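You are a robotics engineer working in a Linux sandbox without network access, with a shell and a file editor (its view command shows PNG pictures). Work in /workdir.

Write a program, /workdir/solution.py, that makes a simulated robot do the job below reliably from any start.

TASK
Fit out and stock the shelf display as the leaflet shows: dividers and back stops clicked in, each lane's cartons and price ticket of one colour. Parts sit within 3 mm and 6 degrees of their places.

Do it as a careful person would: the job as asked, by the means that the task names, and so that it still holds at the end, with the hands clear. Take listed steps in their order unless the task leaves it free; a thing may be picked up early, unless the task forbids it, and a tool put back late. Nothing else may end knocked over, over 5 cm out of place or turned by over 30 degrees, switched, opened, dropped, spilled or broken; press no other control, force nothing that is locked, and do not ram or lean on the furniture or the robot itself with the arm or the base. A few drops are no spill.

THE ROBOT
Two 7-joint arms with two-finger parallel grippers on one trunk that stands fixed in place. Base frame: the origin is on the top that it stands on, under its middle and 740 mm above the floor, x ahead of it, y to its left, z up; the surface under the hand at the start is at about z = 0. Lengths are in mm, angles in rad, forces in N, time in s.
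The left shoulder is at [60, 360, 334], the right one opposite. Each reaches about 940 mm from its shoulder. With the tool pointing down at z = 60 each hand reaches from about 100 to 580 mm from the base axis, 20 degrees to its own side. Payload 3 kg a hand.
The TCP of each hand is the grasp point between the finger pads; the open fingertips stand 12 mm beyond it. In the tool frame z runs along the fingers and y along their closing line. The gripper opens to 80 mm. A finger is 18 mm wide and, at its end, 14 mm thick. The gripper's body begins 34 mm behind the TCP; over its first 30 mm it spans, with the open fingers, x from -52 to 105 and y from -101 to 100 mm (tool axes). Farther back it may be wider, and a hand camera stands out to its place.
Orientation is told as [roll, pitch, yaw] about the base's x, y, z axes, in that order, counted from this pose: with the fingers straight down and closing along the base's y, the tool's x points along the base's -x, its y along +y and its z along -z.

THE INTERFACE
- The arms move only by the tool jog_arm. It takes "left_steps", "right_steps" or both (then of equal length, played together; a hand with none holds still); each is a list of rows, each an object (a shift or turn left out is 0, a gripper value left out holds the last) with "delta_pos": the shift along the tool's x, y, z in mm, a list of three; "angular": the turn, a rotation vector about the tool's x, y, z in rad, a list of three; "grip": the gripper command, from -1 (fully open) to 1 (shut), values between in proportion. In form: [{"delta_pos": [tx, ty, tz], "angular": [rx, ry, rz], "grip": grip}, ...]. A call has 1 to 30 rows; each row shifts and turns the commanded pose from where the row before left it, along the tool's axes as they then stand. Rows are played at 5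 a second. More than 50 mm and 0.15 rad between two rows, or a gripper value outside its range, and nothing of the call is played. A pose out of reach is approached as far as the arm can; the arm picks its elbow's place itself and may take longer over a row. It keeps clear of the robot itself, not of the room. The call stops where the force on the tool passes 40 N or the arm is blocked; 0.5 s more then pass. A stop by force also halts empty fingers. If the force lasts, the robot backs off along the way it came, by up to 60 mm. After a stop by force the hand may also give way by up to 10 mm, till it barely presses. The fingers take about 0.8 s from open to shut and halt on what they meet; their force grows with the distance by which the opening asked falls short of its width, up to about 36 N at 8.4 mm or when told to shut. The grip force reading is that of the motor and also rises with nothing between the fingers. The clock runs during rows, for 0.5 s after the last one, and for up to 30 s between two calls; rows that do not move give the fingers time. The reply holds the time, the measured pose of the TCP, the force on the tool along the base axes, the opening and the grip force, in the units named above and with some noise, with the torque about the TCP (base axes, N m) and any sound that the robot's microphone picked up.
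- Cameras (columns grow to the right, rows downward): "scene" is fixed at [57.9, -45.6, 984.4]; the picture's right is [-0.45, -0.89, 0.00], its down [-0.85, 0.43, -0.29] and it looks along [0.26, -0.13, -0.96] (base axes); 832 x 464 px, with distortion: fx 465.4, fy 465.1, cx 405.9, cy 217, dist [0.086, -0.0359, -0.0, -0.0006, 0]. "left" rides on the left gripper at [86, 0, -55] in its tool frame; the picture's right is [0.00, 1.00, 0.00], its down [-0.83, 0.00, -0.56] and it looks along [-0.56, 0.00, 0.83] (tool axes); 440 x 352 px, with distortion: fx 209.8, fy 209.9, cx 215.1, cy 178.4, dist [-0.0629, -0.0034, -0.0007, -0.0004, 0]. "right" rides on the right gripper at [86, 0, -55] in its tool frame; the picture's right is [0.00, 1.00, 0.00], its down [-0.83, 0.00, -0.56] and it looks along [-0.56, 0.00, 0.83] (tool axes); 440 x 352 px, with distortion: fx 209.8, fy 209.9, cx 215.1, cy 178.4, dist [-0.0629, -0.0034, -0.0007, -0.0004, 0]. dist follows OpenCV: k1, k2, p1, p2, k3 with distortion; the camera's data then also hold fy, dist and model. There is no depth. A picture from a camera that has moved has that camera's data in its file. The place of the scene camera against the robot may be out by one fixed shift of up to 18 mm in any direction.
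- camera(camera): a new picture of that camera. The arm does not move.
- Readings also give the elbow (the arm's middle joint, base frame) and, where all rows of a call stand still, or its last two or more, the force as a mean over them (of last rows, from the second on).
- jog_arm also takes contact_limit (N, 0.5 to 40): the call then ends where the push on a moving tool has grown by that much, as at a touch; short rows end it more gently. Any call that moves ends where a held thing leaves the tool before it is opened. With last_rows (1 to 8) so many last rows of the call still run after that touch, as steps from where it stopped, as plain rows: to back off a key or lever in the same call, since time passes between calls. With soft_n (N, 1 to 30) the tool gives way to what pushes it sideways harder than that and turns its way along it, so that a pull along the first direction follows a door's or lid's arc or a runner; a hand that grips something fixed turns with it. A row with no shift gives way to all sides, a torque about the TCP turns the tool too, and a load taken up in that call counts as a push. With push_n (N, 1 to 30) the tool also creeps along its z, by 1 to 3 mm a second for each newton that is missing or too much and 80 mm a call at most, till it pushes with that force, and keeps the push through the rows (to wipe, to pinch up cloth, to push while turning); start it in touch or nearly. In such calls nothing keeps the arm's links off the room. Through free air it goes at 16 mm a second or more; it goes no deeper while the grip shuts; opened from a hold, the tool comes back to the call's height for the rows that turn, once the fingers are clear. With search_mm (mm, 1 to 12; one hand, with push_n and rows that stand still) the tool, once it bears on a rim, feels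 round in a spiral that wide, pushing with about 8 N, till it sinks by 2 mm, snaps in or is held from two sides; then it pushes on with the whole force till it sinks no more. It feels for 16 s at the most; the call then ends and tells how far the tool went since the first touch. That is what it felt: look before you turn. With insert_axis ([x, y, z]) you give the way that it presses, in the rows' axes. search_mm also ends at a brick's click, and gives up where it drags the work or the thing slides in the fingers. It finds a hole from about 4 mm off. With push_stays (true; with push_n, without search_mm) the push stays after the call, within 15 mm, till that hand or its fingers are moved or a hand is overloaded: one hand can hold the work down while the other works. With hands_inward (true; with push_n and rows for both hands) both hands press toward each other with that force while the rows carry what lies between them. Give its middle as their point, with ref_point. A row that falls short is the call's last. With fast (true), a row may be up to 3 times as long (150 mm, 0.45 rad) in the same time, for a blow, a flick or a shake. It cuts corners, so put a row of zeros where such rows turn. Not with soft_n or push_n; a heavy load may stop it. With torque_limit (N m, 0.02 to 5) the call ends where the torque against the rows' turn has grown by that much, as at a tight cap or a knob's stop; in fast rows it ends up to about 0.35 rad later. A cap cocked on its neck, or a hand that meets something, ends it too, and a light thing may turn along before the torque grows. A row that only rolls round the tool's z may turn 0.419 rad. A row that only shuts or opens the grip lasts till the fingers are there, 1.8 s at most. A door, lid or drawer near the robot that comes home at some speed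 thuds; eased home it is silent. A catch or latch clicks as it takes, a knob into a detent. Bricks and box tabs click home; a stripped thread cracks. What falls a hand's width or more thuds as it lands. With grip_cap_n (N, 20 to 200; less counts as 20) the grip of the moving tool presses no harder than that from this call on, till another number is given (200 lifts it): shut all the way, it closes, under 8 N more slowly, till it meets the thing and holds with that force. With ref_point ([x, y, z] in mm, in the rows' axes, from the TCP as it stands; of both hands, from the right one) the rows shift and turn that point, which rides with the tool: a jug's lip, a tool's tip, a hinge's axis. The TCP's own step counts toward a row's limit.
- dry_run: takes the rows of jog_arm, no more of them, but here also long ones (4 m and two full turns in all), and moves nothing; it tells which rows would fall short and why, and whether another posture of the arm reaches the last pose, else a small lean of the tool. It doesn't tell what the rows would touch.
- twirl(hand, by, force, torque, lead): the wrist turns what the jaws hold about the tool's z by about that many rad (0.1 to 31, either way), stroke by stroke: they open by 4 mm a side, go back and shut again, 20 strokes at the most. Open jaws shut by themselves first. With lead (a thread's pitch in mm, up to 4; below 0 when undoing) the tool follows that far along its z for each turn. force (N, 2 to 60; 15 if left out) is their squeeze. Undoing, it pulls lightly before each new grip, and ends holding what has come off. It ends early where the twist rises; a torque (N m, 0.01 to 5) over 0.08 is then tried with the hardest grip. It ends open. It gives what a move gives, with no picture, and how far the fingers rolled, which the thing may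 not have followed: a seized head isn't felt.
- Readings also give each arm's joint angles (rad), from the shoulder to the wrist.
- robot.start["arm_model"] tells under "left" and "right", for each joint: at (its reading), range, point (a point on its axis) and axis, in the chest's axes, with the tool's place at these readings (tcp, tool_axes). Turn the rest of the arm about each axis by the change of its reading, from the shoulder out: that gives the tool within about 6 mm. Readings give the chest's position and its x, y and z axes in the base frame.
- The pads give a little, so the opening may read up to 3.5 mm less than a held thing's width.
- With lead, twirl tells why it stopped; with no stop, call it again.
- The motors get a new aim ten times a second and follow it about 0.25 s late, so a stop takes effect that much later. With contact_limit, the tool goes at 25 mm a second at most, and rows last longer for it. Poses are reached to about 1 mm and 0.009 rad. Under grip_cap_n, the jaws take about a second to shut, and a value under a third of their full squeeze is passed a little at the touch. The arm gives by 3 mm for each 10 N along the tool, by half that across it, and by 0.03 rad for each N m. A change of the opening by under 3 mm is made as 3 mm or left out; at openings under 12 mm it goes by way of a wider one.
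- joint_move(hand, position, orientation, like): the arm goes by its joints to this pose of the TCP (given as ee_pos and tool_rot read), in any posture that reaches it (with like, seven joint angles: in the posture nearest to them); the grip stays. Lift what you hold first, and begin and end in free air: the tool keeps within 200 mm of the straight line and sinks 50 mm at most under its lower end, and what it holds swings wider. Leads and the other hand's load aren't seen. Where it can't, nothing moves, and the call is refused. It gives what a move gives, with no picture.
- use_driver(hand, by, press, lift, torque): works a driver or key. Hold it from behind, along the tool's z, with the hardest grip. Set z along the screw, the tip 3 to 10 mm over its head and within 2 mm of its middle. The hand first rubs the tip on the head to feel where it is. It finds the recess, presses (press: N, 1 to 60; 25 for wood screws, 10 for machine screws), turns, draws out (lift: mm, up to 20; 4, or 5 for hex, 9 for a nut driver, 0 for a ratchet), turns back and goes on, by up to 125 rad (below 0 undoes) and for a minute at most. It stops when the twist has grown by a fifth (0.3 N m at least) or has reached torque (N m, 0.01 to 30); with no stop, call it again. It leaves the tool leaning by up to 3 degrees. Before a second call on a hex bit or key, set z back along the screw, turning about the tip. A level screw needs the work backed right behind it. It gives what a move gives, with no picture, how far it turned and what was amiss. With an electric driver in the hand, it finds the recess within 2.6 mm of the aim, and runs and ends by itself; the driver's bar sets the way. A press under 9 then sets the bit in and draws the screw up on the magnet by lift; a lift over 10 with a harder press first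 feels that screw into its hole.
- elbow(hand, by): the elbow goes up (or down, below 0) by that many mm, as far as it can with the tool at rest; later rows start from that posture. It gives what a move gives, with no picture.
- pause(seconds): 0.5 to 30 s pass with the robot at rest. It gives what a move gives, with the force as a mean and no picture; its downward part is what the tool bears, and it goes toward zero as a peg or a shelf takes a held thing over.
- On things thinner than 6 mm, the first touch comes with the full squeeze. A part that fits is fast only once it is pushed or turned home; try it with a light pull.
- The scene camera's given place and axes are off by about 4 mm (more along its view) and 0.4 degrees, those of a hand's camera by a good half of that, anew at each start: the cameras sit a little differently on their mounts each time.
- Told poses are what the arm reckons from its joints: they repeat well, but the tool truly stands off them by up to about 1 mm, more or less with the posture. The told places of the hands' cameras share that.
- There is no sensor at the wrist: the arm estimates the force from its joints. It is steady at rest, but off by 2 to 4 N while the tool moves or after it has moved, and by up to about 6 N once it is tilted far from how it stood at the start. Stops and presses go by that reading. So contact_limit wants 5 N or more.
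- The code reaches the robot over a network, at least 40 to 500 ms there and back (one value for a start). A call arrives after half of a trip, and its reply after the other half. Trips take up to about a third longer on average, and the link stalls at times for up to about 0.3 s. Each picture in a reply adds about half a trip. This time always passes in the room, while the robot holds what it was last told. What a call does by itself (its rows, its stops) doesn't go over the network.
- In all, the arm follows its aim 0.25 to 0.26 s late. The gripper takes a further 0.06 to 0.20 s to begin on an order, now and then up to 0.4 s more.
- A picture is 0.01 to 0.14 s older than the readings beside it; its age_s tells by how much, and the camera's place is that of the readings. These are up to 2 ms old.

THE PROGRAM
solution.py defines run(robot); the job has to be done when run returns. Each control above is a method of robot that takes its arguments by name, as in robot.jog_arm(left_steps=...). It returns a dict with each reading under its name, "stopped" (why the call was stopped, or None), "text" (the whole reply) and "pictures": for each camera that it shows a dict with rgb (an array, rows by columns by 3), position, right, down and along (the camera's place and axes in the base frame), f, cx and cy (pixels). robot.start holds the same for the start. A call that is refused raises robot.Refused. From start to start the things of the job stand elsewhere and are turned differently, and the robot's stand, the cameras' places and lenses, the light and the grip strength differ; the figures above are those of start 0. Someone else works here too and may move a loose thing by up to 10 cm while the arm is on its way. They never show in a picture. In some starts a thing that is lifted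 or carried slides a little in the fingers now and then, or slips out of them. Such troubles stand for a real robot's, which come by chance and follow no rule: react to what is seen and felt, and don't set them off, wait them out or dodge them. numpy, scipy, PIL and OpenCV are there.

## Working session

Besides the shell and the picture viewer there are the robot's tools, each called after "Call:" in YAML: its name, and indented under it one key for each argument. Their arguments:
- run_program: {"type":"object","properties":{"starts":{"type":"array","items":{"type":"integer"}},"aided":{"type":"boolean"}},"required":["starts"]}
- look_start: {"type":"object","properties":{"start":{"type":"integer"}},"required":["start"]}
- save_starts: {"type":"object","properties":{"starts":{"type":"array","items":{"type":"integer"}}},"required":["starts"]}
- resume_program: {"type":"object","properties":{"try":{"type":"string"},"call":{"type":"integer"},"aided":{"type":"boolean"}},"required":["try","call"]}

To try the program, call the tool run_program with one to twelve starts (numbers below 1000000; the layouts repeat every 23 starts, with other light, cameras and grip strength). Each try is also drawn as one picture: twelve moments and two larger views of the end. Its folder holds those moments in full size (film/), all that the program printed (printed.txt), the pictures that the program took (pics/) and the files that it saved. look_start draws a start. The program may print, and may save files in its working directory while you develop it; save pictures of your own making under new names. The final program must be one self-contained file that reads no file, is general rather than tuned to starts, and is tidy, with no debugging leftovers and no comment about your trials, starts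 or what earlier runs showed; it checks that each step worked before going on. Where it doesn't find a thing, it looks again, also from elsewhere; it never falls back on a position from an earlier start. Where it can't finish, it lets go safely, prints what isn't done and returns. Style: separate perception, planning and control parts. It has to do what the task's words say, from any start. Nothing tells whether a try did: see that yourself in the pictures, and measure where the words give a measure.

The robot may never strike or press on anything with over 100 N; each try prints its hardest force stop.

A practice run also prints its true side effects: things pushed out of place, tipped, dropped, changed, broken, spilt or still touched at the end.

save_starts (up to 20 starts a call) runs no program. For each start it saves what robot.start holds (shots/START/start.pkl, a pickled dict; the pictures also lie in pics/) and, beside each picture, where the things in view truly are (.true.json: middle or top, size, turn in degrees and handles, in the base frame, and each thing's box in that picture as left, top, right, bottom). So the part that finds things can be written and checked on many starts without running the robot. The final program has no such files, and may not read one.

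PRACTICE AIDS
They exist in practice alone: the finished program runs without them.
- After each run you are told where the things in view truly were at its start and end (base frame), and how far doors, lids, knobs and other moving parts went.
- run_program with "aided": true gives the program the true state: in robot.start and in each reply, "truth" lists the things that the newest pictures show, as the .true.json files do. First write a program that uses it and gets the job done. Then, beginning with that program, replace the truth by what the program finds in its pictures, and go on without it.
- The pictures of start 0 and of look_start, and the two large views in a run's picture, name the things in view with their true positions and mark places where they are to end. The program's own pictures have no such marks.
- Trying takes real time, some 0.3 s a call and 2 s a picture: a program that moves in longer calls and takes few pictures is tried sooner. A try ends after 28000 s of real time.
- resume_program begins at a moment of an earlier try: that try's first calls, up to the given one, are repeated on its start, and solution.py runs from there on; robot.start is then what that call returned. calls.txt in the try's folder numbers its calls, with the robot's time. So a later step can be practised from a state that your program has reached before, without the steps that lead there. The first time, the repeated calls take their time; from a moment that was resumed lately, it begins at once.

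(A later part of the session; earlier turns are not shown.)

```bash
cd /workdir && cat src/c_edges.py src/d_models.py
```

```text
# =============================================================================
# PERCEPTION: pictures, and fitting edge models to them
# =============================================================================

# Cues say how the inside of an edge differs from its outside, as weights on log R, G, B.
CUE = {"dark": (-0.33, -0.34, -0.33), "light": (0.33, 0.34, 0.33), "grey": (-1.0, 0.0, 1.0), "white": (-0.3, 0.3, 0.9),
       "purple": (0.5, -1.5, 1.0), "blue": (-1.0, 0.0, 1.0), "green": (-1.0, 1.4, -0.4),
       "orange": (1.5, -1.0, -0.5), "yellow": (0.2, 0.8, -1.0)}
PROFILE_STEP = 0.5
PALM_SLOPE = 0.71  # in a hand's picture the palm begins this many focal lengths below the centre


class Edges:
    """Points on a model's edges, with the normals of the two faces that meet there.

    An edge is looked for where it is the model's outline; a crease also where it borders a face that looks up."""

    FIELDS = ("point", "along", "first", "second", "cue", "crease")

    def __init__(self, point, along, first, second, cue, crease):
        self.point, self.along, self.first, self.second = point, along, first, second
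        self.cue, self.crease = cue, crease

    @staticmethod
    def line(a, b, first, second, cue, step=2.5, crease=False, inset=1.0):
        a, b = np.array(a, float), np.array(b, float)
        length = np.linalg.norm(b - a)
        count = max(1, int(round(length / step)))
        share = (inset + (np.arange(count) + 0.5) / count * (length - 2 * inset)) / length
        same = [np.tile(np.asarray(v, float), (count, 1)) for v in (unit(b - a), unit(first), unit(second), CUE[cue])]
        return Edges(a + share[:, None] * (b - a), *same, np.full(count, crease))

    @staticmethod
    def prism(profile, half_width, cue, step=2.5):
        """A counter-clockwise (y, z) profile drawn out along x."""
        profile = np.array(profile, float)
        sides = np.roll(profile, -1, 0) - profile
        normals = unit(np.stack([0 * sides[:, 0], sides[:, 1], -sides[:, 0]], 1))
        lines = []
        for k, (corner, side, normal) in enumerate(zip(profile, sides, normals)):
            found = [([x, *corner], [x, *(corner + side)], normal, x * X) for x in (-half_width, half_width)]
            if normals[k - 1] @ normal < 0.9 and np.cross(normals[k - 1], normal)[0] > 0:
                found.append(([-half_width, *corner], [half_width, *corner], normal, normals[k - 1]))
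            lines += [Edges.line(*entry, cue, step, crease=True) for entry in found]
        return Edges.joined(lines)

    @staticmethod
    def joined(sets):
        sets = list(sets)
        return Edges(*(np.concatenate([getattr(s, key) for s in sets]) for key in Edges.FIELDS))

    def __len__(self):
        return len(self.point)

    def __add__(self, other):
        return Edges.joined([self, other])

    def __getitem__(self, which):
        return Edges(*(getattr(self, key)[which] for key in Edges.FIELDS))

    def at(self, where):
        turn = where[:3, :3].T
        return Edges(apply(where, self.point), self.along @ turn, self.first @ turn, self.second @ turn,
                     self.cue, self.crease)


def ramp(value, low, high):
    return np.clip((value - low) / (high - low), 0, 1)


# How well a pixel fits each colour: u = log(R/G), v = log(B/G), light is measured against the bench's.
WOOD = np.array([0.19, -0.30])
COLOURS = {
    "wood": lambda u, v, light: ramp(np.hypot(u - WOOD[0], v - WOOD[1]), 0.2, 0.12),
    "blue": lambda u, v, light: ramp(v + 0.3 * u, 0.08, 0.22) * ramp(u + 0.25 * v, 0.14, 0.04),
    "purple": lambda u, v, light: ramp(v + u, 0.25, 0.45) * ramp(u, -0.02, 0.08) * ramp(v, 0.05, 0.2),
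    "green": lambda u, v, light: ramp(u, 0.1, -0.12) * ramp(v, -0.1, -0.22) * ramp(v + u, -0.85, -0.7) ** (u > -0.2),
    "yellow": lambda u, v, light: ramp(v, -0.65, -0.95) * ramp(u, -0.2, -0.05) * ramp(u, 0.36, 0.26),
    "orange": lambda u, v, light: ramp(u, 0.28, 0.39) * ramp(v, -0.28, -0.4),
    "grey": lambda u, v, light: ramp(np.hypot(u + 0.06, v - 0.06), 0.3, 0.2),
    "white": lambda u, v, light: ramp(np.hypot(u, v), 0.22, 0.12) * ramp(light, 0.6, 0.95),
}


class View:
    """A hand camera's picture, with the camera's pose and how the robot stood."""

    def __init__(self, picture, hand=None, opening=FULL_OPENING, joints=None):
        self.rgb = np.ascontiguousarray(picture["rgb"])
        self.smooth = cv2.GaussianBlur(self.rgb.astype(np.float32), (0, 0), 0.6)
        left, _, right = np.linalg.svd(np.array([picture["right"], picture["down"], picture["along"]], float).T)
        self.camera = pose(picture["position"], left @ right)
        self.focal = np.array([picture["f"], picture.get("fy", picture["f"])], float)
        self.centre = np.array([picture["cx"], picture["cy"]], float)
        self.lens = np.array(picture.get("dist", np.zeros(5)), float)
        self.hand, self.opening, self.joints, self.tool = hand, opening, joints, None
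        self.depth = np.full(self.rgb.shape[:2], np.inf, np.float32)
        self._tints, self._shares = None, {}

    @property
    def eye(self):
        return self.camera[:3, 3]

    def pixels(self, points):
        """Where points appear; those behind the camera or far outside its field land outside the picture."""
        local = (np.asarray(points, float) - self.eye) @ self.camera[:3, :3]
        flat = local[..., :2] / np.maximum(local[..., 2:], 1.0)
        x, y = flat[..., 0], flat[..., 1]
        r2 = np.minimum(x * x + y * y, 2.2)
        k1, k2, p1, p2, k3 = self.lens
        tangential = np.stack([2 * p1 * x * y + p2 * (r2 + 2 * x * x), p1 * (r2 + 2 * y * y) + 2 * p2 * x * y], -1)
        radial = 1 + k1 * r2 + k2 * r2 ** 2 + k3 * r2 ** 3
        return (flat * radial[..., None] + tangential * (r2 < 2.2)[..., None]) * self.focal + self.centre

    def at_height(self, pixels, z):
        """The points at height z that the pixels show."""
        pixels = np.asarray(pixels, float)
        flat = cv2.undistortPointsIter(((pixels - self.centre) / self.focal).reshape(-1, 1, 2), np.eye(3), self.lens,
                                       None, None, (cv2.TERM_CRITERIA_COUNT, 20, 0)).reshape(pixels.shape)
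        rays = np.concatenate([flat, np.ones(flat.shape[:-1] + (1,))], -1) @ self.camera[:3, :3].T
        return self.eye + rays * (z - self.eye[2]) / np.minimum(rays[..., 2:], -1e-3)

    def paint(self, image, outline, value=1.0, origin=(0, 0)):
        """Fills the convex hull of some points in an image whose first pixel is the picture's `origin`."""
        corners = np.clip(self.pixels(outline) - origin, -3000, 3000)
        hull = cv2.convexHull(np.round(corners * 8).astype(np.int32))
        cv2.fillConvexPoly(image, hull, float(value), cv2.LINE_8, 3)

    def mount_at(self, mount):
        """Sets the camera on its tool, and notes how far it sees before the robot is in its way."""
        self.camera = self.tool @ mount
        shapes = list(finger_boxes(self.opening).grown(0.7).at(self.tool).corners())
        circle = rot_z(np.arange(12) * np.pi / 6)[:, :, 0]
        for hand in HANDS:
            beyond = SPHERE_LINK < (HAND_LINK - 1 if hand == self.hand else HAND_LINK + 1)
            for middle, radius in zip(sphere_places(hand, self.joints[hand])[beyond], SPHERES[beyond, 3]):
                across = np.linalg.svd((middle - self.eye)[None])[2][[1, 2, 0]]
                shapes.append(middle + 1.1 * radius * circle @ across)
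        self.depth[:] = np.inf
        for distance, shape in sorted(((np.linalg.norm(s.mean(0) - self.eye), s) for s in shapes), key=lambda e: -e[0]):
            if ((shape - self.eye) @ self.camera[:3, 2]).min() > 5:
                self.paint(self.depth, shape, distance)
        self.depth[int(self.centre[1] + PALM_SLOPE * self.focal[1]):] = 0

    def shows(self, points, others=None, border=3):
        """Which points lie in the picture, hidden neither by the robot nor by the other boxes."""
        pixels = self.pixels(points)
        seen = ((pixels > border) & (pixels < np.array(self.rgb.shape[1::-1]) - 1 - border)).all(-1)
        seen &= (points - self.eye) @ self.camera[:3, 2] > 15
        column, row = np.round(pixels[seen]).astype(int).T
        seen[seen] = np.linalg.norm(points[seen] - self.eye, axis=-1) < self.depth[row, column]
        if others is not None:
            seen[seen] = ~others.blocks(self.eye, points[seen])
        return seen

    def share(self, colour):
        """For each pixel how well it fits a colour, once the picture is balanced on the bench's wood."""
        if self._tints is None:
            log = np.log(self.smooth + 6)
            tint, light = log[..., ::2] - log[..., 1:2], self.smooth[..., 1]
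            some, wood = tint[::3, ::3], WOOD
            for _ in range(3):
                near = np.linalg.norm(some - wood, axis=-1) < 0.15
                wood = (some[near].sum(0) + 300 * WOOD) / (near.sum() + 300)
            tint = tint + (WOOD - wood).astype(np.float32)
            self._tints = tint[..., 0], tint[..., 1], light / np.median(np.append(light[::3, ::3][near], 90))
        if colour not in self._shares:
            self._shares[colour] = COLOURS[colour](*self._tints).astype(np.float32)
        return self._shares[colour]

    def share_at(self, colour, points):
        return sampled(self.share(colour), self.pixels(points))


def sampled(image, pixels, how=cv2.INTER_LINEAR):
    grid = np.asarray(pixels, np.float32).reshape(-1, pixels.shape[-2], 2)
    found = cv2.remap(image, grid[..., 0], grid[..., 1], how, borderMode=cv2.BORDER_REPLICATE)
    return np.maximum(found, 0).reshape(pixels.shape[:-1] + image.shape[2:])


class Traces:
    """How strongly a picture shows an edge across each visible point of a model, at each offset in pixels."""

    def __init__(self, view, edges, others=None, reach=6.0):
        to_eye = unit(view.eye - edges.point)
        facing = np.stack([(edges.first * to_eye).sum(1), (edges.second * to_eye).sum(1)], 1)
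        outline = (facing.max(1) > 0.03) & (facing.min(1) < 0)
        upward = np.stack([edges.first[:, 2], edges.second[:, 2]], 1)
        crease = edges.crease & (facing.min(1) >= 0) & (upward.max(1) > 0.45)
        self.index = np.nonzero(outline | crease)[0]
        self.index = self.index[view.shows(edges.point[self.index], others)]
        edges, crease = edges[self.index], crease[self.index]
        first_shown = np.where(crease, upward[self.index].argmax(1), facing[self.index].argmax(1))[:, None] == 0
        self.view, self.point = view, edges.point
        self.offsets = np.arange(-reach, reach + 1e-6, PROFILE_STEP)
        self.pixel = view.pixels(edges.point)
        along = unit(view.pixels(edges.point + 0.3 * edges.along) - self.pixel)
        self.across = along[:, ::-1] * [1, -1]
        if not len(edges):
            self.strength = self.slope = np.zeros((0, len(self.offsets)))
            return
        shown = np.where(first_shown, edges.first, edges.second)
        other = np.where(first_shown, edges.second, edges.first)
        inward = unit(shown * (shown * other).sum(1, keepdims=True) - other)
        side = ((view.pixels(edges.point + 0.3 * inward) - self.pixel) * self.across).sum(1)
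        self.across *= np.where(side > 0, -1.0, 1.0)[:, None]

        wide = np.arange(-reach - 1.5, reach + 1.5 + 1e-6, PROFILE_STEP)
        line = self.pixel[:, None] + wide[None, :, None] * self.across[:, None]
        profile = sum(sampled(view.smooth, line + k * along[:, None], cv2.INTER_CUBIC) for k in (-1.2, 0, 1.2)) / 3
        self.slope = np.linalg.norm(profile[:, 4:-2] - profile[:, 2:-4], axis=-1)
        contrast = self.slope / (np.linalg.norm(profile[:, 3:-3], axis=-1) + 40)
        log = np.log(profile + 12)
        agrees = ((log[:, :-6] - log[:, 6:]) * edges.cue[:, None]).sum(-1)
        same_hue = crease & (np.abs(edges.cue.sum(1)) < 0.1)
        gate = np.clip(agrees / 0.14, 0.5 * same_hue[:, None], 1)
        self.strength = gate * contrast ** 2 / (contrast ** 2 + 0.05 ** 2)

    def __len__(self):
        return len(self.index)

    def nearest(self, spread):
        """Offset and strength of the best edge near each point."""
        slope, rows = self.slope, np.arange(len(self))
        peak = np.zeros(slope.shape, bool)
        peak[:, 1:-1] = (slope[:, 1:-1] >= slope[:, :-2]) & (slope[:, 1:-1] > slope[:, 2:])
        merit = peak * self.strength * np.sqrt(slope) * np.exp(-0.5 * (self.offsets / spread) ** 2)
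        k = np.clip(merit.argmax(1), 1, slope.shape[1] - 2)
        low, middle, high = slope[rows, k - 1], slope[rows, k], slope[rows, k + 1]
        nudge = np.clip(0.5 * (low - high) / np.minimum(low - 2 * middle + high, -1e-6), -0.5, 0.5)
        return self.offsets[k] + nudge * PROFILE_STEP, self.strength[rows, k] * peak[rows, k]

    def merit(self, offsets):
        """The summed strength for each row of offsets."""
        blurred = cv2.GaussianBlur(self.strength, (7, 1), 1.5) if len(self) else self.strength
        column = np.clip(np.round((offsets - self.offsets[0]) / PROFILE_STEP).astype(int) + 1, 0, len(self.offsets) + 1)
        return np.pad(blurred, ((0, 0), (1, 1)))[np.arange(len(self)), column].sum(-1)

    def matched(self, tolerance=1.0):
        offset, strength = self.nearest(tolerance)
        return strength * np.exp(-0.5 * (offset / tolerance) ** 2)

    def sensitivity(self, pivot):
        """Pixels across the edge for each mm of shift and each rad of turn about the pivot: shape (points, 6)."""
        shift = np.stack([((self.view.pixels(self.point + 0.1 * axis) - self.pixel) * self.across).sum(1) / 0.1
                          for axis in np.eye(3)], 1)
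        return np.hstack([shift, np.cross(self.point - pivot, shift)])


def robust_weights(offset, strength, spread):
    return strength / (1 + (offset / (0.6 * spread)) ** 2) ** 2


def moved(where, change, pivot=None):
    """The pose after a shift and a turn (six numbers, base axes) about a pivot."""
    pivot = where[:3, 3] if pivot is None else pivot
    return pose(pivot + change[:3]) @ pose(turn=rot_of(change[3:])) @ pose(-pivot) @ where


FLAT_MOVES = np.eye(6)[[0, 1, 5]]
LEVEL_MOVES = np.eye(6)[[0, 1, 5, 2]]
ALL_MOVES = np.eye(6)[[0, 1, 5, 2, 3, 4]]


@dataclass
class Fit:
    """A fitted pose, the share of the model's edges that the pictures bear out, and how many were in view."""
    pose: np.ndarray
    match: float
    seen: int


def fit(edges, body, guess, views, doubt, moves=FLAT_MOVES, others=Boxes(), search=True):
    """Moves a model till its edges lie on the pictures'; `doubt` is how far the guess may be off along each move."""
    doubt, amount = np.array(doubt, float), np.zeros(len(moves))
    pivot = apply(guess, edges.point.mean(0))
    views = [view for view in views if view.shows(apply(guess, edges.point[::7])).any()]

    def traced(reach):
        where = moved(guess, amount @ moves, pivot)
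        placed, blocking = edges.at(where), others + body.at(where)
        for view in views:
            traces = Traces(view, placed, blocking, reach(view))
            yield traces, traces.sensitivity(pivot + (amount @ moves)[:3]) @ moves.T

    if not views:
        return Fit(guess, 0.0, 0)
    if search:
        found = list(traced(lambda view: np.ceil(3 + 1.5 * doubt[0] * view.focal[0] / np.linalg.norm(pivot - view.eye))))
        slopes = np.vstack([slope for _, slope in found] + [np.zeros(len(moves))])
        steps = np.clip(np.ceil(doubt * np.percentile(np.abs(slopes), 80, axis=0) / 1.5), 1, 9).astype(int)
        trials = grid_of(*[np.linspace(-1, 1, 2 * n + 1) if k < 3 else [0.0] for k, n in enumerate(steps)])
        merit = sum(traces.merit((trials * doubt) @ slope.T) for traces, slope in found)
        amount = trials[(merit * (1 - 0.06 * (trials ** 2).sum(1))).argmax()] * doubt
    for spread in (2.5, 1.8, 1.2, 1.0):
        square, pull = np.diag(4 / doubt ** 2), -4 * amount / doubt ** 2
        for traces, slope in traced(lambda view: 5):
            offset, strength = traces.nearest(spread)
            weight = robust_weights(offset, strength, spread)
            square, pull = square + slope.T @ (slope * weight[:, None]), pull + slope.T @ (weight * offset)
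        amount += np.linalg.solve(square, pull)
    matched = np.concatenate([traces.matched() for traces, _ in traced(lambda view: 3)])
    return Fit(moved(guess, amount @ moves, pivot), matched.sum() / max(len(matched), 10), len(matched))


# =============================================================================
# THE KIT: shapes of its parts, each upright on its origin with its front toward -y
# =============================================================================

PLATE = 7.0  # thickness of the base's plate
BOARD = 8.0  # thickness of the boards that the parts come on
CLIP_HEIGHT = 8.0
PITCH = 66.0
LANES = PITCH * np.array([-1, 0, 1])
DIVIDER_PLACES = PITCH * np.array([-1.5, -0.5, 0.5, 1.5])
HEADER_ROW, STOP_ROW, CARTON_ROWS, FENCE_ROW, TICKET_ROW = 86.0, 34.0, (-2.5, -39.5), -64.0, -88.0
LANE_COLOURS = ("blue", "orange", "green")
HALF_TURN = pose(turn=rot_z(np.pi))


def base_model():
    """The base's edges and boxes: a plate with walled sockets, which narrow from their mouths to the parts' size."""
    lines, spans = [], [(-113, 113, -98, 98, 0, PLATE)]
    floor, mouth, outer = 0.45, 1.5, 3.5

    def wall(a, b, outward, height, corners=(0, 0), free=True):
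        a, b, outward = np.array([*a, PLATE]), np.array([*b, PLATE]), np.array([*outward, 0.0])
        for facing, low, high in ((-outward, floor, mouth), (outward, outer, outer))[:1 + free]:
            for shift, cue in ((low * outward, "dark"), (high * outward + height * Z, "light")):
                lines.append(Edges.line(a + shift, b + shift, facing, -Z, cue))
        along = outer * unit(b - a)
        spans.append(np.column_stack([a - corners[0] * along + mouth * outward,
                                      b + corners[1] * along + outer * outward + height * Z]).ravel())

    def slot(x, y, kind, free_ends=True):
        length, width = kind.size[:2] / 2
        for side in (-1, 1):
            wall((x - length, y + side * width), (x + length, y + side * width), (0, side), kind.rim)
            wall((x + side * length, y - width), (x + side * length, y + width), (side, 0), kind.rim, (1, 1), free_ends)

    def seat(x, closed, open_end, kind, free_sides=True):
        width, back = kind.size[0] / 2, np.sign(closed - open_end)
        wall((x - width, closed), (x + width, closed), (0, back), kind.rim)
        for side in (-1, 1):
            inner = x + side * width
            wall((inner, closed), (inner, open_end), (side, 0), kind.rim, (1, 0), free_sides or abs(inner) > 100)

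    for x in DIVIDER_PLACES:
        seat(x, 70, 58, DIVIDER)
        seat(x, -70, -58, DIVIDER, False)
    for x in LANES:
        seat(x, STOP_ROW + 17, STOP_ROW - 17, STOP)
        slot(x, FENCE_ROW, FENCE, False)
        slot(x, TICKET_ROW, TICKET)
    slot(0, HEADER_ROW, HEADER)
    for side in (-1, 1):
        lines.append(Edges.line((-113, side * 98, PLATE - 0.5), (113, side * 98, PLATE - 0.5), Z, side * Y, "grey", 4))
        lines.append(Edges.line((side * 113, -98, PLATE - 0.5), (side * 113, 98, PLATE - 0.5), Z, side * X, "grey", 4))
    return Edges.joined(lines), Boxes.spanning(*spans)


def pad_edges(opening):
    """The outline of the dark finger pads, in the tool's frame."""
    lines = []
    for side in (-1, 1):
        corners = [(x, 0.3 + side * (opening / 2 + y), z) for x, y, z in
                   ((-9.0, 2, -5.4), (-9.0, 8.36, -5.4), (8.6, 9.44, -4.5), (8.6, 9.27, 9.5), (8.6, 1.5, 9.5))]
        faces = ((-Z, -X), (-Z, side * Y), (X, side * Y), (X, Z))
        lines += [Edges.line(a, b, *pair, "dark", step=1.5) for a, b, pair in zip(corners, corners[1:], faces)]
    return Edges.joined(lines)


def leaflet_model():
    """The outline of the leaning A3 sheet and of its view from above, and the room that its stand takes."""
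    lines = []
    for (left, right, low, high), cue in (((-210, 210, 0, 297), "grey"), (LEAFLET_PLAN, "dark")):
        corners = [(left, high, 0), (left, low, 0), (right, low, 0), (right, high, 0)]
        for a, b, side in zip(corners, corners[1:], (-X, -Y, X)):
            lines.append(Edges.line(a, b, Z, side, cue, crease=True, step=6))
    boxes = Boxes.spanning((-212, 212, 0, 300, -12, 2)).at(LEAFLET_SHEET)
    boxes += Boxes.spanning(*[(-212, 212, 10 + 0.577 * high, 215, 0, high) for high in (70, 140, 210)])
    return Edges.joined(lines).at(LEAFLET_SHEET), boxes


class Kind:
    """A kind of part. `outline` gives its edges for a colour, and `sides` the turns that lay it on its other faces."""

    def __init__(self, name, size, rim, colours, boxes=None, outline=None, sides=(), reversible=True, clicks=False):
        self.name, self.size, self.rim, self.colours, self.clicks = name, np.array(size, float), rim, colours, clicks
        self.middle = self.size[2] / 2 * Z
        self.boxes = boxes or Boxes(self.middle, self.size / 2)
        self.edges = {colour: (outline or self._block)(colour) for colour in colours}
        self.likenesses = [np.eye(4), HALF_TURN] if reversible else [np.eye(4)]
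        self.rests = [np.eye(4)]
        for turn in sides:
            lying = pose(-turn @ self.middle, turn)
            self.rests.append(shifted(lying, -self.boxes.at(lying).corners()[..., 2].min() * Z))

    def rest_of(self, where):
        """The rest that is most like a pose, but for a turn about the vertical and for the part's symmetries."""
        rests = [rest @ like for rest in self.rests for like in self.likenesses]
        return max(rests, key=lambda rest: rest[2, :3] @ where[2, :3])

    def _block(self, colour):
        x, y, z = self.size / (2, 2, 1)
        return Edges.prism([(-y, 0), (y, 0), (y, z), (-y, z)], x, colour, 2.5 if x < 50 else 5)


def stop_outline(colour):
    return (Edges.prism([(-17, 0), (17, 0), (17, 6), (-13, 6), (-13, 58), (-17, 58)], 18, colour, 2.0)
            + Edges.prism([(-13, 6), (13, 6), (-13, 37.5)], 1.7, colour, 3.0))


QUARTER = np.pi / 2
DIVIDER = Kind("divider", (7, 140, 50), 10, ("white",),
               Boxes.spanning((-3.5, 3.5, 0, 70, 0, 50), (-3.5, 3.5, -70, 0, 0, 27))
               + Boxes.spanning((-3.5, 3.5, 0, 73.7, -22, 0)).at(pose((0, -70, 27), rot_x(np.arctan2(23, 70)))),
               lambda colour: Edges.prism([(-70, 0), (70, 0), (70, 50), (0, 50), (-70, 27)], 3.5, colour, 3),
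               (rot_y(QUARTER), rot_y(-QUARTER)), reversible=False, clicks=True)
STOP = Kind("back stop", (36, 34, 58), 6, ("purple",),
            Boxes.spanning((-18, 18, -17, -13, 0, 58), (-18, 18, -13, 17, 0, 6), (-2, 2, -13, 4, 6, 17),
                           (-2, 2, -13, -6, 17, 29)),
            stop_outline, (rot_x(QUARTER), rot_y(QUARTER), rot_y(-QUARTER), rot_x(-np.pi + np.arctan2(52, 30))),
            reversible=False, clicks=True)
FENCE = Kind("fence", (44, 3, 38), 10, ("white",), sides=(rot_x(QUARTER),))
CARTON = Kind("carton", (50, 34, 80), 0, LANE_COLOURS, sides=(rot_x(QUARTER), rot_y(QUARTER)))
TICKET = Kind("ticket", (48, 3, 30), 7, LANE_COLOURS, sides=(rot_x(QUARTER),))
HEADER = Kind("header", (200, 4, 125), 21, ("yellow",), sides=(rot_x(QUARTER),))

# Pairs of socket walls by which the base can be gripped, each with its pose on the base.
HANDLES = [(kind, flat_pose(x, y, yaw, PLATE)) for kind, y, yaw in (
    (Kind("header's slot", (18, 11, 21), 0, ("dark",)), HEADER_ROW, 0),
    (Kind("stop's seat", (18, 43, 6), 0, ("dark",)), STOP_ROW - 7, QUARTER),
    (Kind("front slots", (18, 34, 7), 0, ("dark",)), (FENCE_ROW + TICKET_ROW) / 2, 0)) for x in LANES]


@dataclass
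class Holder:
    """A board with clips, and the parts that stand in them as (kind, x, y)."""
    board: tuple
    stands: list
    clips: list

    def boxes(self):
        return Boxes.spanning((*self.board, 0, BOARD), *[(*clip, BOARD, BOARD + CLIP_HEIGHT) for clip in self.clips])

    def poses(self):
        return [(kind, pose((x, y, BOARD))) for kind, x, y in self.stands]


RACK = Holder((-103, 103, -80, 166), [(DIVIDER, x, 0) for x in (-69, -23, 23, 69)] + [(HEADER, 0, 155)],
              [(x - 7, x + 7, y - 8, y + 8) for x in (-69, -23, 23, 69) for y in (-52, 52)]
              + [(x - 10, x + 10, 149, 161) for x in (-74, 74)])
TRAY = Holder((-113, 113, -70, 93), [(kind, x, y) for kind, y in ((FENCE, 0), (TICKET, -48)) for x in (-75, 0, 75)],
              [(x - 13, x + 13, y - 5, y + 5) for x in (-75, 0, 75) for y in (0, -48)])
TRAY_STOPS = [pose((x, 66, BOARD)) for x in (-75, 0, 75)]
LEAFLET_SHEET = pose(turn=rot_x(np.pi / 3))
LEAFLET_PLAN = (61.5, 140.5, 13, 81.5)
BASE_EDGES, BASE_BOXES = base_model()
LEAFLET_EDGES, LEAFLET_BOXES = leaflet_model()
BASE_BULK = Boxes.spanning((-113, 113, -98, 98, 0, PLATE + 10), (-105, 105, 80, 92, 0, PLATE + 21))


@dataclass(eq=False)
class Seat:
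    """A part's place in the base's frame; `lane` counts from the left, for parts that go by colour."""
    kind: Kind
    pose: np.ndarray
    lane: int = None

    def colour(self, lanes):
        return self.kind.colours[0] if self.lane is None else lanes[self.lane]


def lane_seats(kind, y):
    return [Seat(kind, pose((LANES[lane], y, PLATE)), lane if len(kind.colours) > 1 else None) for lane in (1, 0, 2)]


# The leaflet's steps. Within a step the middle lane comes first, which leaves the most room for the fingers.
STEPS = [[Seat(DIVIDER, pose((x, 0, PLATE))) for x in DIVIDER_PLACES],
         lane_seats(STOP, STOP_ROW), lane_seats(FENCE, FENCE_ROW), *[lane_seats(CARTON, y) for y in CARTON_ROWS],
         lane_seats(TICKET, TICKET_ROW), [Seat(HEADER, pose((0, HEADER_ROW, PLATE)))]]
```

```bash
cd /workdir && cat src/e_finding.py src/e_workplace.py src/f_motion.py
```

```text
# =============================================================================
# PERCEPTION: finding the bench, the kit and the cameras' true places
# =============================================================================

MAP_STEP = 4.0
MAP_POINTS = np.stack(np.meshgrid(np.arange(-120, 900, MAP_STEP), np.arange(-1300, 640, MAP_STEP), [0.0],
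                                  indexing="ij"), -1)[:, :, 0]


def from_above(views, colour, z=0.0):
    """For each view a map of the colour on a level plane; NaN where the view does not show it."""
    points = MAP_POINTS + z * Z
    return np.array([np.where(view.shows(points), view.share_at(colour, points), np.nan) for view in views])


def bench_ends(views):
    """How far the bench's wood is seen to reach ahead and to the right."""
    wood = (np.nan_to_num(from_above(views, "wood")).max(0) > 0.6).astype(np.uint8)
    wood = cv2.morphologyEx(wood, cv2.MORPH_OPEN, np.ones((7, 7), np.uint8))
    _, labels, stats, _ = cv2.connectedComponentsWithStats(wood)
    wood = np.isin(labels, 1 + np.nonzero(stats[1:, cv2.CC_STAT_AREA] > 1500)[0])
    if not wood.any():
        return 0.0, 0.0
    return MAP_POINTS[wood.sum(1) > 25, 0, 0].max(initial=0.0), MAP_POINTS[0, wood.sum(0) > 25, 1].min(initial=0.0)


def rough_mount(view, told):
    """A hand camera's place on its tool, from where a picture shows the finger pads."""
    view.camera, view.depth[:] = view.tool @ told, np.inf
    traces = Traces(view, pad_edges(view.opening).at(view.tool), reach=20)
    trials = grid_of(np.arange(-6.5, 6.6, 0.5), np.arange(-6.5, 6.6, 0.5), np.arange(-9, 11.1, 1.0))
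    slope = -traces.sensitivity(view.eye)[:, :3] @ view.camera[:3, :3]
    return told @ pose(trials[traces.merit(trials @ slope.T).argmax()])


def calibrate(views, mounts, marks, others=Boxes(), pads=4.0):
    """The cameras' mounts that make all views agree on the finger pads and on marks given as (edges, pose)."""
    doubt = np.concatenate([[2.5, 2.5, 3.5, 0.005, 0.005, 0.005]] * 2 + [[3, 3, 0.03]] * len(marks))
    change = np.zeros(len(doubt))

    def mount(hand):
        own = change[6 * HANDS.index(hand):][:6]
        return mounts[hand] @ pose(own[:3], rot_of(own[3:]))

    for spread in (3, 2.5, 2, 1.5, 1.2, 1):
        square, pull = np.diag(1 / doubt ** 2), -change / doubt ** 2
        for view in views:
            view.camera, depth = view.tool @ mount(view.hand), view.depth
            view.depth = np.full_like(depth, np.inf)
            found = [(Traces(view, pad_edges(view.opening).at(view.tool), reach=5), None)]
            view.depth = depth
            for k, (edges, where) in enumerate(marks):
                placed = edges.at(moved(where, change[12 + 3 * k:][:3] @ FLAT_MOVES))
                found.append((Traces(view, placed, others, reach=5), k))
            for traces, k in found:
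                slope, first = np.zeros((len(traces), len(doubt))), 6 * HANDS.index(view.hand)
                slope[:, first:first + 6] = -traces.sensitivity(view.eye) @ np.kron(np.eye(2), view.camera[:3, :3])
                offset, strength = traces.nearest(spread)
                weight = robust_weights(offset, strength, spread)
                if k is None:
                    weight *= pads / sum(other.hand == view.hand for other in views)
                else:
                    slope[:, 12 + 3 * k:15 + 3 * k] = traces.sensitivity(marks[k][1][:3, 3]) @ FLAT_MOVES.T
                    weight *= 40 / (weight.sum() + 80)
                square, pull = square + slope.T @ (slope * weight[:, None]), pull + slope.T @ (weight * offset)
        change += np.linalg.solve(square, pull)
    return {hand: mount(hand) for hand in HANDS}


def best_places(views, inside, around, yaws, z, count=1):
    """The best poses of a flat grey shape; it and the wood round it are given as boxes."""
    maps = from_above(views, "grey", z)
    vote = (np.nansum(2 * maps - 1, 0) / np.maximum(np.isfinite(maps).sum(0), 1)).astype(np.float32)
    cells = np.arange(-60, 61) * MAP_STEP
    cells = grid_of(cells, cells, [0.0]).reshape(len(cells), len(cells), 3)
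    scores = []
    for yaw in yaws:
        shape, whole = (boxes.at(flat_pose(0, 0, yaw)).distance(cells).min(-1) <= 0 for boxes in (inside, around))
        rim = whole & ~shape
        scores.append(cv2.filter2D(vote, -1, shape / shape.sum() - rim / rim.sum(), borderType=cv2.BORDER_CONSTANT))
    scores, found = np.array(scores), []
    for _ in range(count):
        k, i, j = np.unravel_index(scores.argmax(), scores.shape)
        found.append(flat_pose(*MAP_POINTS[i, j, :2], yaws[k]))
        scores[:, max(i - 25, 0):i + 25, max(j - 25, 0):j + 25] = -9
    return found


def find_base(views):
    plate = BASE_BOXES[:1]
    rough = best_places(views, plate, plate.grown(14), np.arange(36) * np.pi / 36, PLATE, 2)
    views = sorted(views, key=lambda view: -view.shows(apply(rough[0], BASE_EDGES.point)).sum())[:5]
    fits = [fit(BASE_EDGES[::4], BASE_BOXES, guess @ turn, views, (8, 8, 0.06))
            for guess in rough for turn in (np.eye(4), HALF_TURN)]
    best = max(fits, key=lambda found: found.match)
    return best.pose if best.match > 0.25 else None


def find_leaflet(views):
    """The leaflet's pose, and the lanes' colours from left to right as its view from above shows them."""
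    rough = best_places(views, Boxes.spanning((-210, 210, 0, 24, -1, 1)), Boxes.spanning((-240, 240, -20, 24, -1, 1)),
                        np.linspace(-0.4, 0.4, 21) - np.pi / 2, 0.0, 3)
    left, right, low, high = LEAFLET_PLAN
    lanes = np.array([grid_of(np.linspace(-5, 5, 4) + (left + right) / 2 + 0.35 * PITCH * lane,
                              low + np.linspace(0.25, 0.55, 6) * (high - low), [0.0]) for lane in (-1, 0, 1)])
    for guess in rough:
        where = fit(LEAFLET_EDGES, Boxes(), guess, views, (14, 14, 0.04)).pose
        points = apply(where @ LEAFLET_SHEET, lanes)
        seen = np.array([view.shows(points) for view in views])
        shares = {colour: (np.array([view.share_at(colour, points) for view in views]) * seen).sum((0, 2))
                  / np.maximum(seen.sum((0, 2)), 1) for colour in LANE_COLOURS}
        for order in itertools.permutations(LANE_COLOURS):
            if min(shares[colour][lane] for lane, colour in enumerate(order)) > 0.25:
                return where, order
    return None, None


def silhouette(view, boxes):
    """The boxes' shape in the picture, with a margin, and the pixel at which it begins."""
    corners = boxes.corners()
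    pixels = np.clip(view.pixels(corners).reshape(-1, 2), -150, 600)
    origin = np.floor(pixels.min(0)).astype(int) - 3
    shape = np.zeros(np.ceil(pixels.max(0) - origin + 4).astype(int)[::-1], np.float32)
    for outline in corners:
        view.paint(shape, outline, 1.0, origin)
    return shape, origin


def colour_votes(view, colour):
    """For each pixel: 1 for the colour, -1 for the bench, little for the rest: print, gloss or things in front."""
    share = cv2.morphologyEx(view.share(colour), cv2.MORPH_CLOSE, np.ones((5, 5), np.uint8))
    return (share - (1 - share) * (0.25 + 0.75 * view.share("wood"))) * np.isinf(view.depth)


def sightings(view, kind, colour, rests, floor_at):
    """Rough poses at which the kind's silhouette fits the picture's patches of a colour."""
    vote, found, pad = colour_votes(view, colour), [], 400
    _, _, stats, centres = cv2.connectedComponentsWithStats((vote > 0.2).astype(np.uint8))
    vote = np.pad(vote, pad)
    for (_, _, width, height, area), centre in zip(stats[1:], centres[1:]):
        trials, reach = [], min(int(max(width, height) / 2) + 2, 90)
        for rest in rests if area > 40 else ():
            middle = apply(rest, kind.middle)[2]
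            floor = floor_at(view.at_height(centre, middle))
            if floor is None:
                continue
            x, y, _ = view.at_height(centre, floor + middle)
            for yaw in np.arange(0, 2 * np.pi / len(kind.likenesses), min(0.262, 8 / kind.size[:2].max())):
                shape, origin = silhouette(view, kind.boxes.at(flat_pose(x, y, yaw, floor) @ rest))
                if area < 0.3 * shape.sum():
                    continue
                rim = 0.7 * (cv2.dilate(shape, np.ones((7, 7), np.uint8)) - shape)
                (left, top), (right, bottom) = origin + pad - reach, origin + pad + reach + shape.shape[::-1]
                score = cv2.matchTemplate(vote[top:bottom, left:right], shape - rim, cv2.TM_CCORR)
                _, best, _, shift = cv2.minMaxLoc(score / (shape.sum() + rim.sum()))
                spot = view.at_height(centre + shift - reach, floor + middle)
                trials.append((best, flat_pose(*spot[:2], yaw, floor) @ rest))
        found += distinct([trial for trial in trials if trial[0] > 0.4], kind, 12, 0.5)[:3]
    return found


def distinct(rated, kind, distance, angle):
    """The best of the rated poses, leaving out those near a better one."""
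    kept = []
    for score, where in sorted(rated, key=lambda entry: -entry[0]):
        if all(np.any(np.array(misplacement(kind, where, other)) > (distance, angle)) for _, other in kept):
            kept.append((score, where))
    return kept


def misplacement(kind, a, b):
    """Distance between the middles of two poses of a part, and the least angle between them."""
    cosine = max((np.trace(a[:3, :3].T @ (b @ like)[:3, :3]) - 1) / 2 for like in kind.likenesses)
    return np.linalg.norm(apply(a, kind.middle) - apply(b, kind.middle)), np.arccos(np.clip(cosine, -1, 1))


def agreement(views, kind, colour, where):
    """How well the pictures' colours bear out a part at a pose: up to 1."""
    total = weight = 0.0
    for view in views:
        if view.shows(apply(where, kind.middle)[None])[0]:
            shape, (left, top) = silhouette(view, kind.boxes.at(where))
            vote = np.pad(colour_votes(view, colour), 400)[top + 400:, left + 400:][:shape.shape[0], :shape.shape[1]]
            total, weight = total + (vote * shape).sum() / shape.sum(), weight + (np.abs(vote) * shape).sum() / shape.sum()
    return total / max(weight, 0.5)


def find_loose(views, kind, colour, rests, floor_at, others):
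    """Poses of the parts of one kind and colour that the pictures show, the surest first."""
    rough = distinct([entry for view in views for entry in sightings(view, kind, colour, rests, floor_at)], kind, 9, 0.3)
    rated = []
    for _, guess in rough[:24]:
        if agreement(views, kind, colour, guess) > 0.2:
            found = fit(kind.edges[colour], kind.boxes, guess, views, (8, 8, 8 / kind.size[:2].max()), others=others)
            rated.append((found.match * agreement(views, kind, colour, found.pose), found.pose))
    kept = []
    for score, where in sorted(rated, key=lambda entry: -entry[0]):
        if kind.boxes.at(where).gap(Boxes.joined(kind.boxes.at(other) for _, other in kept)) > -2:
            kept.append((score, where))
    return kept


def holder_model(holder):
    edges = Edges.joined(kind.edges[kind.colours[0]].at(where) for kind, where in holder.poses() if kind is not TICKET)
    return edges, Boxes.joined([holder.boxes()] + [kind.boxes.at(where) for kind, where in holder.poses()
                                                   if kind is not FENCE])


def find_holder(holder, guesses, views):
    fits = [fit(*holder_model(holder), guess, views, (6, 6, 0.06)) for guess in guesses]
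    best = max(fits, key=lambda found: found.match, default=None)
    return best.pose if best and best.match > 0.3 else None


def ticket_colours(views, poses, others):
    """The colours of the tickets at these poses; there is one of each."""
    face = grid_of(np.linspace(-22, 22, 12), [-1.5, 1.5], np.linspace(12, 30, 7))
    shares = []
    for where in poses:
        points = apply(where, face)
        seen = [view.shows(points, others + TICKET.boxes.at(where)) for view in views]
        shares.append({colour: sum((view.share_at(colour, points) * some).sum() for view, some in zip(views, seen))
                       for colour in LANE_COLOURS})
    return max(itertools.permutations(LANE_COLOURS),
               key=lambda order: sum(np.sqrt(share[colour]) for share, colour in zip(shares, order)))


# =============================================================================
# PERCEPTION: what is known of the workplace
# =============================================================================

BENCH_FRONT = -85.0
TALLEST = 270.0  # nothing on the bench stands higher than this
TALLEST_PART = 140.0
TALLEST_LOOSE = 90.0


@dataclass(eq=False)
class Part:
    kind: Kind
    colour: str
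    pose: np.ndarray
    seat: Seat = None

    @property
    def edges(self):
        return self.kind.edges[self.colour]

    @property
    def name(self):
        return self.kind.name if len(self.kind.colours) == 1 else f"{self.colour} {self.kind.name}"

    def boxes(self):
        return self.kind.boxes.at(self.pose)

    def middle(self):
        return apply(self.pose, self.kind.middle)


class Workplace:
    """The bench and the things on it, as the pictures have shown them."""

    def __init__(self):
        self.ahead = self.right = 0.0
        self.leaflet = self.lanes = self.base = self.rack = self.tray = None
        self.parts = []

    def holders(self):
        return [(holder, where) for holder, where in ((RACK, self.rack), (TRAY, self.tray)) if where is not None]

    def left(self):
        """Where the kit ends to the left; other people's things may stand beyond."""
        boxes = Boxes.joined([holder.boxes().at(where) for holder, where in self.holders()] + [BASE_BOXES.at(self.base)])
        return boxes.corners()[..., 1].max() + 25

    def room(self, height=0.0):
        """Walls, leaflet and the bench, filled to a height; what is not known is taken to be full."""
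        known = all(thing is not None for thing in (self.leaflet, self.base, self.rack))
        left = self.left() if known else -2500
        boxes = Boxes.spanning((BENCH_FRONT, 1500, -2500, 2500, -100, height if known else TALLEST_PART),
                               (self.ahead, 1500, -2500, 2500, 0, 2000), (-1000, 1500, -2500, self.right, 0, 2000),
                               (170, 400, left, 2500, 0, 75), (400, 1500, left, 2500, 0, TALLEST))
        return boxes + LEAFLET_BOXES.at(self.leaflet) if known else boxes

    def things(self, without=(), fine=True):
        """The base, the holders and the parts."""
        fixed = [holder.boxes().at(where) for holder, where in self.holders()]
        if self.base is not None:
            fixed.append((BASE_BOXES if fine else BASE_BULK).at(self.base))
        return Boxes.joined(fixed + [part.boxes() for part in self.parts if part not in without])

    def candidates(self, seat):
        return [part for part in self.parts
                if part.kind is seat.kind and part.colour == seat.colour(self.lanes) and not part.seat]

    def without(self, parts, base=False):
        other = copy.copy(self)
        other.parts, other.base = [part for part in self.parts if part not in parts], None if base else self.base
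        return other

    def filled(self, seats):
        """The workplace as it will be once these seats are filled."""
        later = self
        for seat in seats:
            later = later.without(later.candidates(seat)[:1])
            later.parts.append(Part(seat.kind, seat.colour(self.lanes), self.base @ seat.pose, seat))
        return later

    def floor_at(self, point):
        """The height of what a thing would lie on there, or None beyond the kit's part of the bench."""
        if not (BENCH_FRONT < point[0] < self.ahead and self.right < point[1] < 640):
            return None
        boards = [(holder.boxes(), where) for holder, where in self.holders()] + [(BASE_BOXES, self.base)]
        for boxes, where in boards:
            if where is not None and boxes[:1].at(where).distance((point[0], point[1], 1.0))[0] <= 0:
                return 2 * boxes.half[0, 2]
        return 0.0

    def note_walls(self, views):
        """The walls stand where the bench is seen to end, and beyond wherever the arms have been."""
        arms = np.vstack([sphere_places(hand, views[0].joints[hand]) for hand in HANDS])
        radius = np.tile(SPHERES[:, 3], 2)
        ahead, right = bench_ends(views)
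        self.ahead, self.right = max(ahead, (arms[:, 0] + radius).max()), min(right, (arms[:, 1] - radius).min())

    def read_survey(self, views):
        """Finds the kit as it was laid out, and tells what is missing."""
        def on_board(point):
            return None if self.floor_at(point) is None else BOARD

        self.base = find_base(views)
        self.leaflet, self.lanes = find_leaflet(views)
        headers = find_loose(views, HEADER, "yellow", HEADER.rests[:1], on_board, Boxes())[:2]
        self.rack = find_holder(RACK, [where @ like @ inverse(RACK.poses()[-1][1]) for _, where in headers
                                       for like in HEADER.likenesses], views)
        stops = find_loose(views, STOP, "purple", STOP.rests[:1], on_board, Boxes())[:3]
        self.tray = find_holder(TRAY, [where @ inverse(stand) for _, where in stops for stand in TRAY_STOPS], views)
        self.parts = [Part(kind, kind.colours[0], where @ stand)
                      for holder, where in self.holders() for kind, stand in holder.poses()]
        tickets = [part for part in self.parts if part.kind is TICKET]
        for ticket, colour in zip(tickets, ticket_colours(views, [part.pose for part in tickets], self.things(tickets))):
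            ticket.colour = colour
        missing = [name for name in ("leaflet", "base", "rack", "tray") if getattr(self, name) is None]
        for kind, colour, count in [(STOP, "purple", 3)] + [(CARTON, colour, 2) for colour in LANE_COLOURS]:
            found = find_loose(views, kind, colour, kind.rests, self.floor_at, self.things())
            found = [Part(kind, colour, where) for score, where in found[:count] if score > 0.12]
            self.parts += found
            missing += [kind.name] * (count - len(found))
        return missing

    def marks(self):
        """Things that stand flat and sharp enough to calibrate the cameras on."""
        return ([(BASE_EDGES[::2], self.base)] + [(holder_model(holder)[0], where) for holder, where in self.holders()]
                + [(part.edges, part.pose) for part in self.parts if part.kind is CARTON and part.pose[2, 2] > 0.999])


# =============================================================================
# PLANNING: postures and ways through free space
# =============================================================================

PARKED = np.array([0.0, -0.9, 0.0, 2.0, 0.0, 1.2, 0.0])
JOINT_SWEEP = np.array([800.0, 800, 550, 600, 280, 280, 130])
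SELF_PAIRS = ((0, 5), (0, 6), (0, 7), (1, 5), (1, 6), (1, 7), (2, 6), (2, 7), (3, 7))


class Space:
    """The room as one arm meets it, with the other arm at rest and, maybe, a load in the hand."""

    def __init__(self, hand, obstacles, other_joints, load=None):
        self.hand, self.load = hand, load
        self.obstacles = obstacles + TRUNK
        self.radius, self.link = SPHERES[:, 3], SPHERE_LINK
        if load is not None:
            self.radius = np.concatenate([self.radius, load[:, 3]])
            self.link = np.concatenate([self.link, [HAND_LINK] * len(load)])
        self.other = sphere_places(other_hand(hand), other_joints)
        self.pairs = np.nonzero(sum(np.outer(self.link == a, self.link == b) for a, b in SELF_PAIRS))

    def clearance(self, joints, near_work=False):
        """Least distance for each posture. Near the work, the room of the hand itself is judged elsewhere."""
        places = sphere_places(self.hand, np.atleast_2d(joints), self.load)
        spared = (self.link == HAND_LINK) & near_work
        outer = (self.link >= 2) & ~spared
        room = (self.obstacles.distance(places[:, outer]).min(-1) - self.radius[outer]).min(-1)
        i, j = self.pairs
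        own = np.linalg.norm(places[:, i] - places[:, j], axis=-1) - self.radius[i] - self.radius[j]
        own[:, (self.link[i] == 0) & spared[j]] = np.inf
        square = (places ** 2).sum(-1)[..., None] - 2 * places @ self.other.T + (self.other ** 2).sum(-1)
        other = np.sqrt(np.maximum(square, 0)) - self.radius[:, None] - SPHERES[:, 3]
        other[:, np.outer(spared, np.isin(SPHERE_LINK, (0, HAND_LINK)))] = np.inf
        return np.minimum(room, np.minimum(own.min(-1), other.min((1, 2)) - 12.0))

    def line_is_free(self, a, b, margins):
        """Whether the straight way between two postures keeps the wanted room; less is asked near its ends."""
        length = np.linalg.norm((b - a) * JOINT_SWEEP)
        share = np.linspace(0, 1, int(length / 22) + 2)
        wanted = np.minimum(margins[1], np.minimum(margins[0] + 0.1 * share * length,
                                                   margins[2] + 0.1 * (1 - share) * length))
        for some in (slice(None, None, 6), slice(None)):
            if (self.clearance(a + share[some, None] * (b - a)) < wanted[some] - 0.5).any():
                return False
        return True

    def way(self, start, goal, rng, margin=25.0):
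        """Postures that lead from start to goal by free straight lines, or None."""
        ends = np.minimum(self.clearance([start, goal]) - 2.0, margin)

        def free(a, b):
            at = [ends[0] if q is start else ends[1] if q is goal else margin for q in (a, b)]
            return self.line_is_free(a, b, (at[0], margin, at[1]))

        if free(start, goal):
            return [goal]
        for rise in (60, 130, 220):
            raised = [follow(self.hand, q, shifted(tool_pose(self.hand, q), rise * Z))[0] for q in (start, goal)]
            chain = [start] + raised + [goal]
            if limit_margin(np.array(raised)).min() > 0.03 and all(map(free, chain, chain[1:])):
                return self._shortened(chain, free)[1:]
        chain = self._grow_trees(start, goal, free, rng)
        return chain and self._shortened(chain, free)[1:]

    @staticmethod
    def _shortened(chain, free):
        short, at = [chain[0]], 0
        while at < len(chain) - 1:
            at = next(k for k in range(len(chain) - 1, at, -1) if k == at + 1 or free(chain[at], chain[k]))
            short.append(chain[at])
        return short

    @staticmethod
    def _grow_trees(start, goal, free, rng):
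        """Grows a random tree from either end till the two meet."""
        trees = [[(start, None)], [(goal, None)]]

        def nearest(tree, q):
            return int(np.argmin([np.linalg.norm((node - q) * JOINT_SWEEP) for node, _ in tree]))

        def trail(tree, k):
            return [] if k is None else trail(tree, tree[k][1]) + [tree[k][0]]

        for turn in range(500):
            mine, theirs = trees[turn % 2], trees[1 - turn % 2]
            aim = start + rng.random() * (goal - start) + rng.normal(size=7) * (0.35 + turn / 400)
            aim = np.clip(aim, JOINT_LOW + 0.08, JOINT_HIGH - 0.08)
            k = nearest(mine, aim)
            step = aim - mine[k][0]
            node = mine[k][0] + step * min(1.0, 450 / np.linalg.norm(step * JOINT_SWEEP))
            if not free(mine[k][0], node):
                continue
            mine.append((node, k))
            k = nearest(theirs, node)
            if free(node, theirs[k][0]):
                chain = trail(mine, len(mine) - 1) + trail(theirs, k)[::-1]
                return chain[::-1] if turn % 2 else chain
        return None

    def rated_postures(self, tools, near_work=False, margin=8.0, start=None):
        """Postures at the last tool pose, and their costs, in which the arm has followed all the poses; best first."""
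        joints = postures(self.hand, tools[0]) if start is None else start
        joints = joints[np.abs(joints[:, 2]) < 1.6]
        cost = np.zeros(len(joints))
        for k, tool in enumerate(tools):
            if k and len(joints):
                joints, reached = follow(self.hand, joints, tool)
                keep = reached & (limit_margin(joints) > 0.04)
                joints, cost = joints[keep], cost[keep]
            if not len(joints):
                break
            room = self.clearance(joints, near_work)
            cost = np.maximum(cost, posture_cost(self.hand, joints) + 3 * np.exp(-np.maximum(room, 0) / 20))
            joints, cost = joints[room > margin], cost[room > margin]
        order = np.argsort(cost)
        return joints[order], cost[order]


def other_hand(hand):
    return HANDS[1 - HANDS.index(hand)]


def posture_cost(hand, joints):
    """Low for an upright elbow, far from joint limits and from stretched or singular postures."""
    agility = np.linalg.svd(jacobian(hand, link_frames(hand, joints)), compute_uv=False)[:, -1]
    return (0.25 * joints[:, 2] ** 2 + 0.12 * joints[:, 4] ** 2 + 0.1 * joints[:, 0] ** 2
            + 3 * np.exp(-limit_margin(joints) / 0.12) + 4 * np.exp(-agility / 0.07))


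def camera_pose(eye, heading, tilt):
    """A camera that looks down, tilted toward a heading, with the fingers on that side."""
    return pose(eye, rot_z(heading) @ rot_y(-tilt) @ np.array([[0.0, 1, 0], [1, 0, 0], [0, 0, -1]]))


def cameras_round(point, distance, heading):
    """Camera poses that show a point clear of the fingers, those nearest to the heading first."""
    for turn in (0, 0.35, -0.35, 0.7, -0.7):
        for tilt in (0.55, 0.35, 0.8):
            back = rot_z(heading + turn) @ rot_y(-tilt + 0.1) @ Z
            yield camera_pose(point + distance * back, heading + turn, tilt)
```

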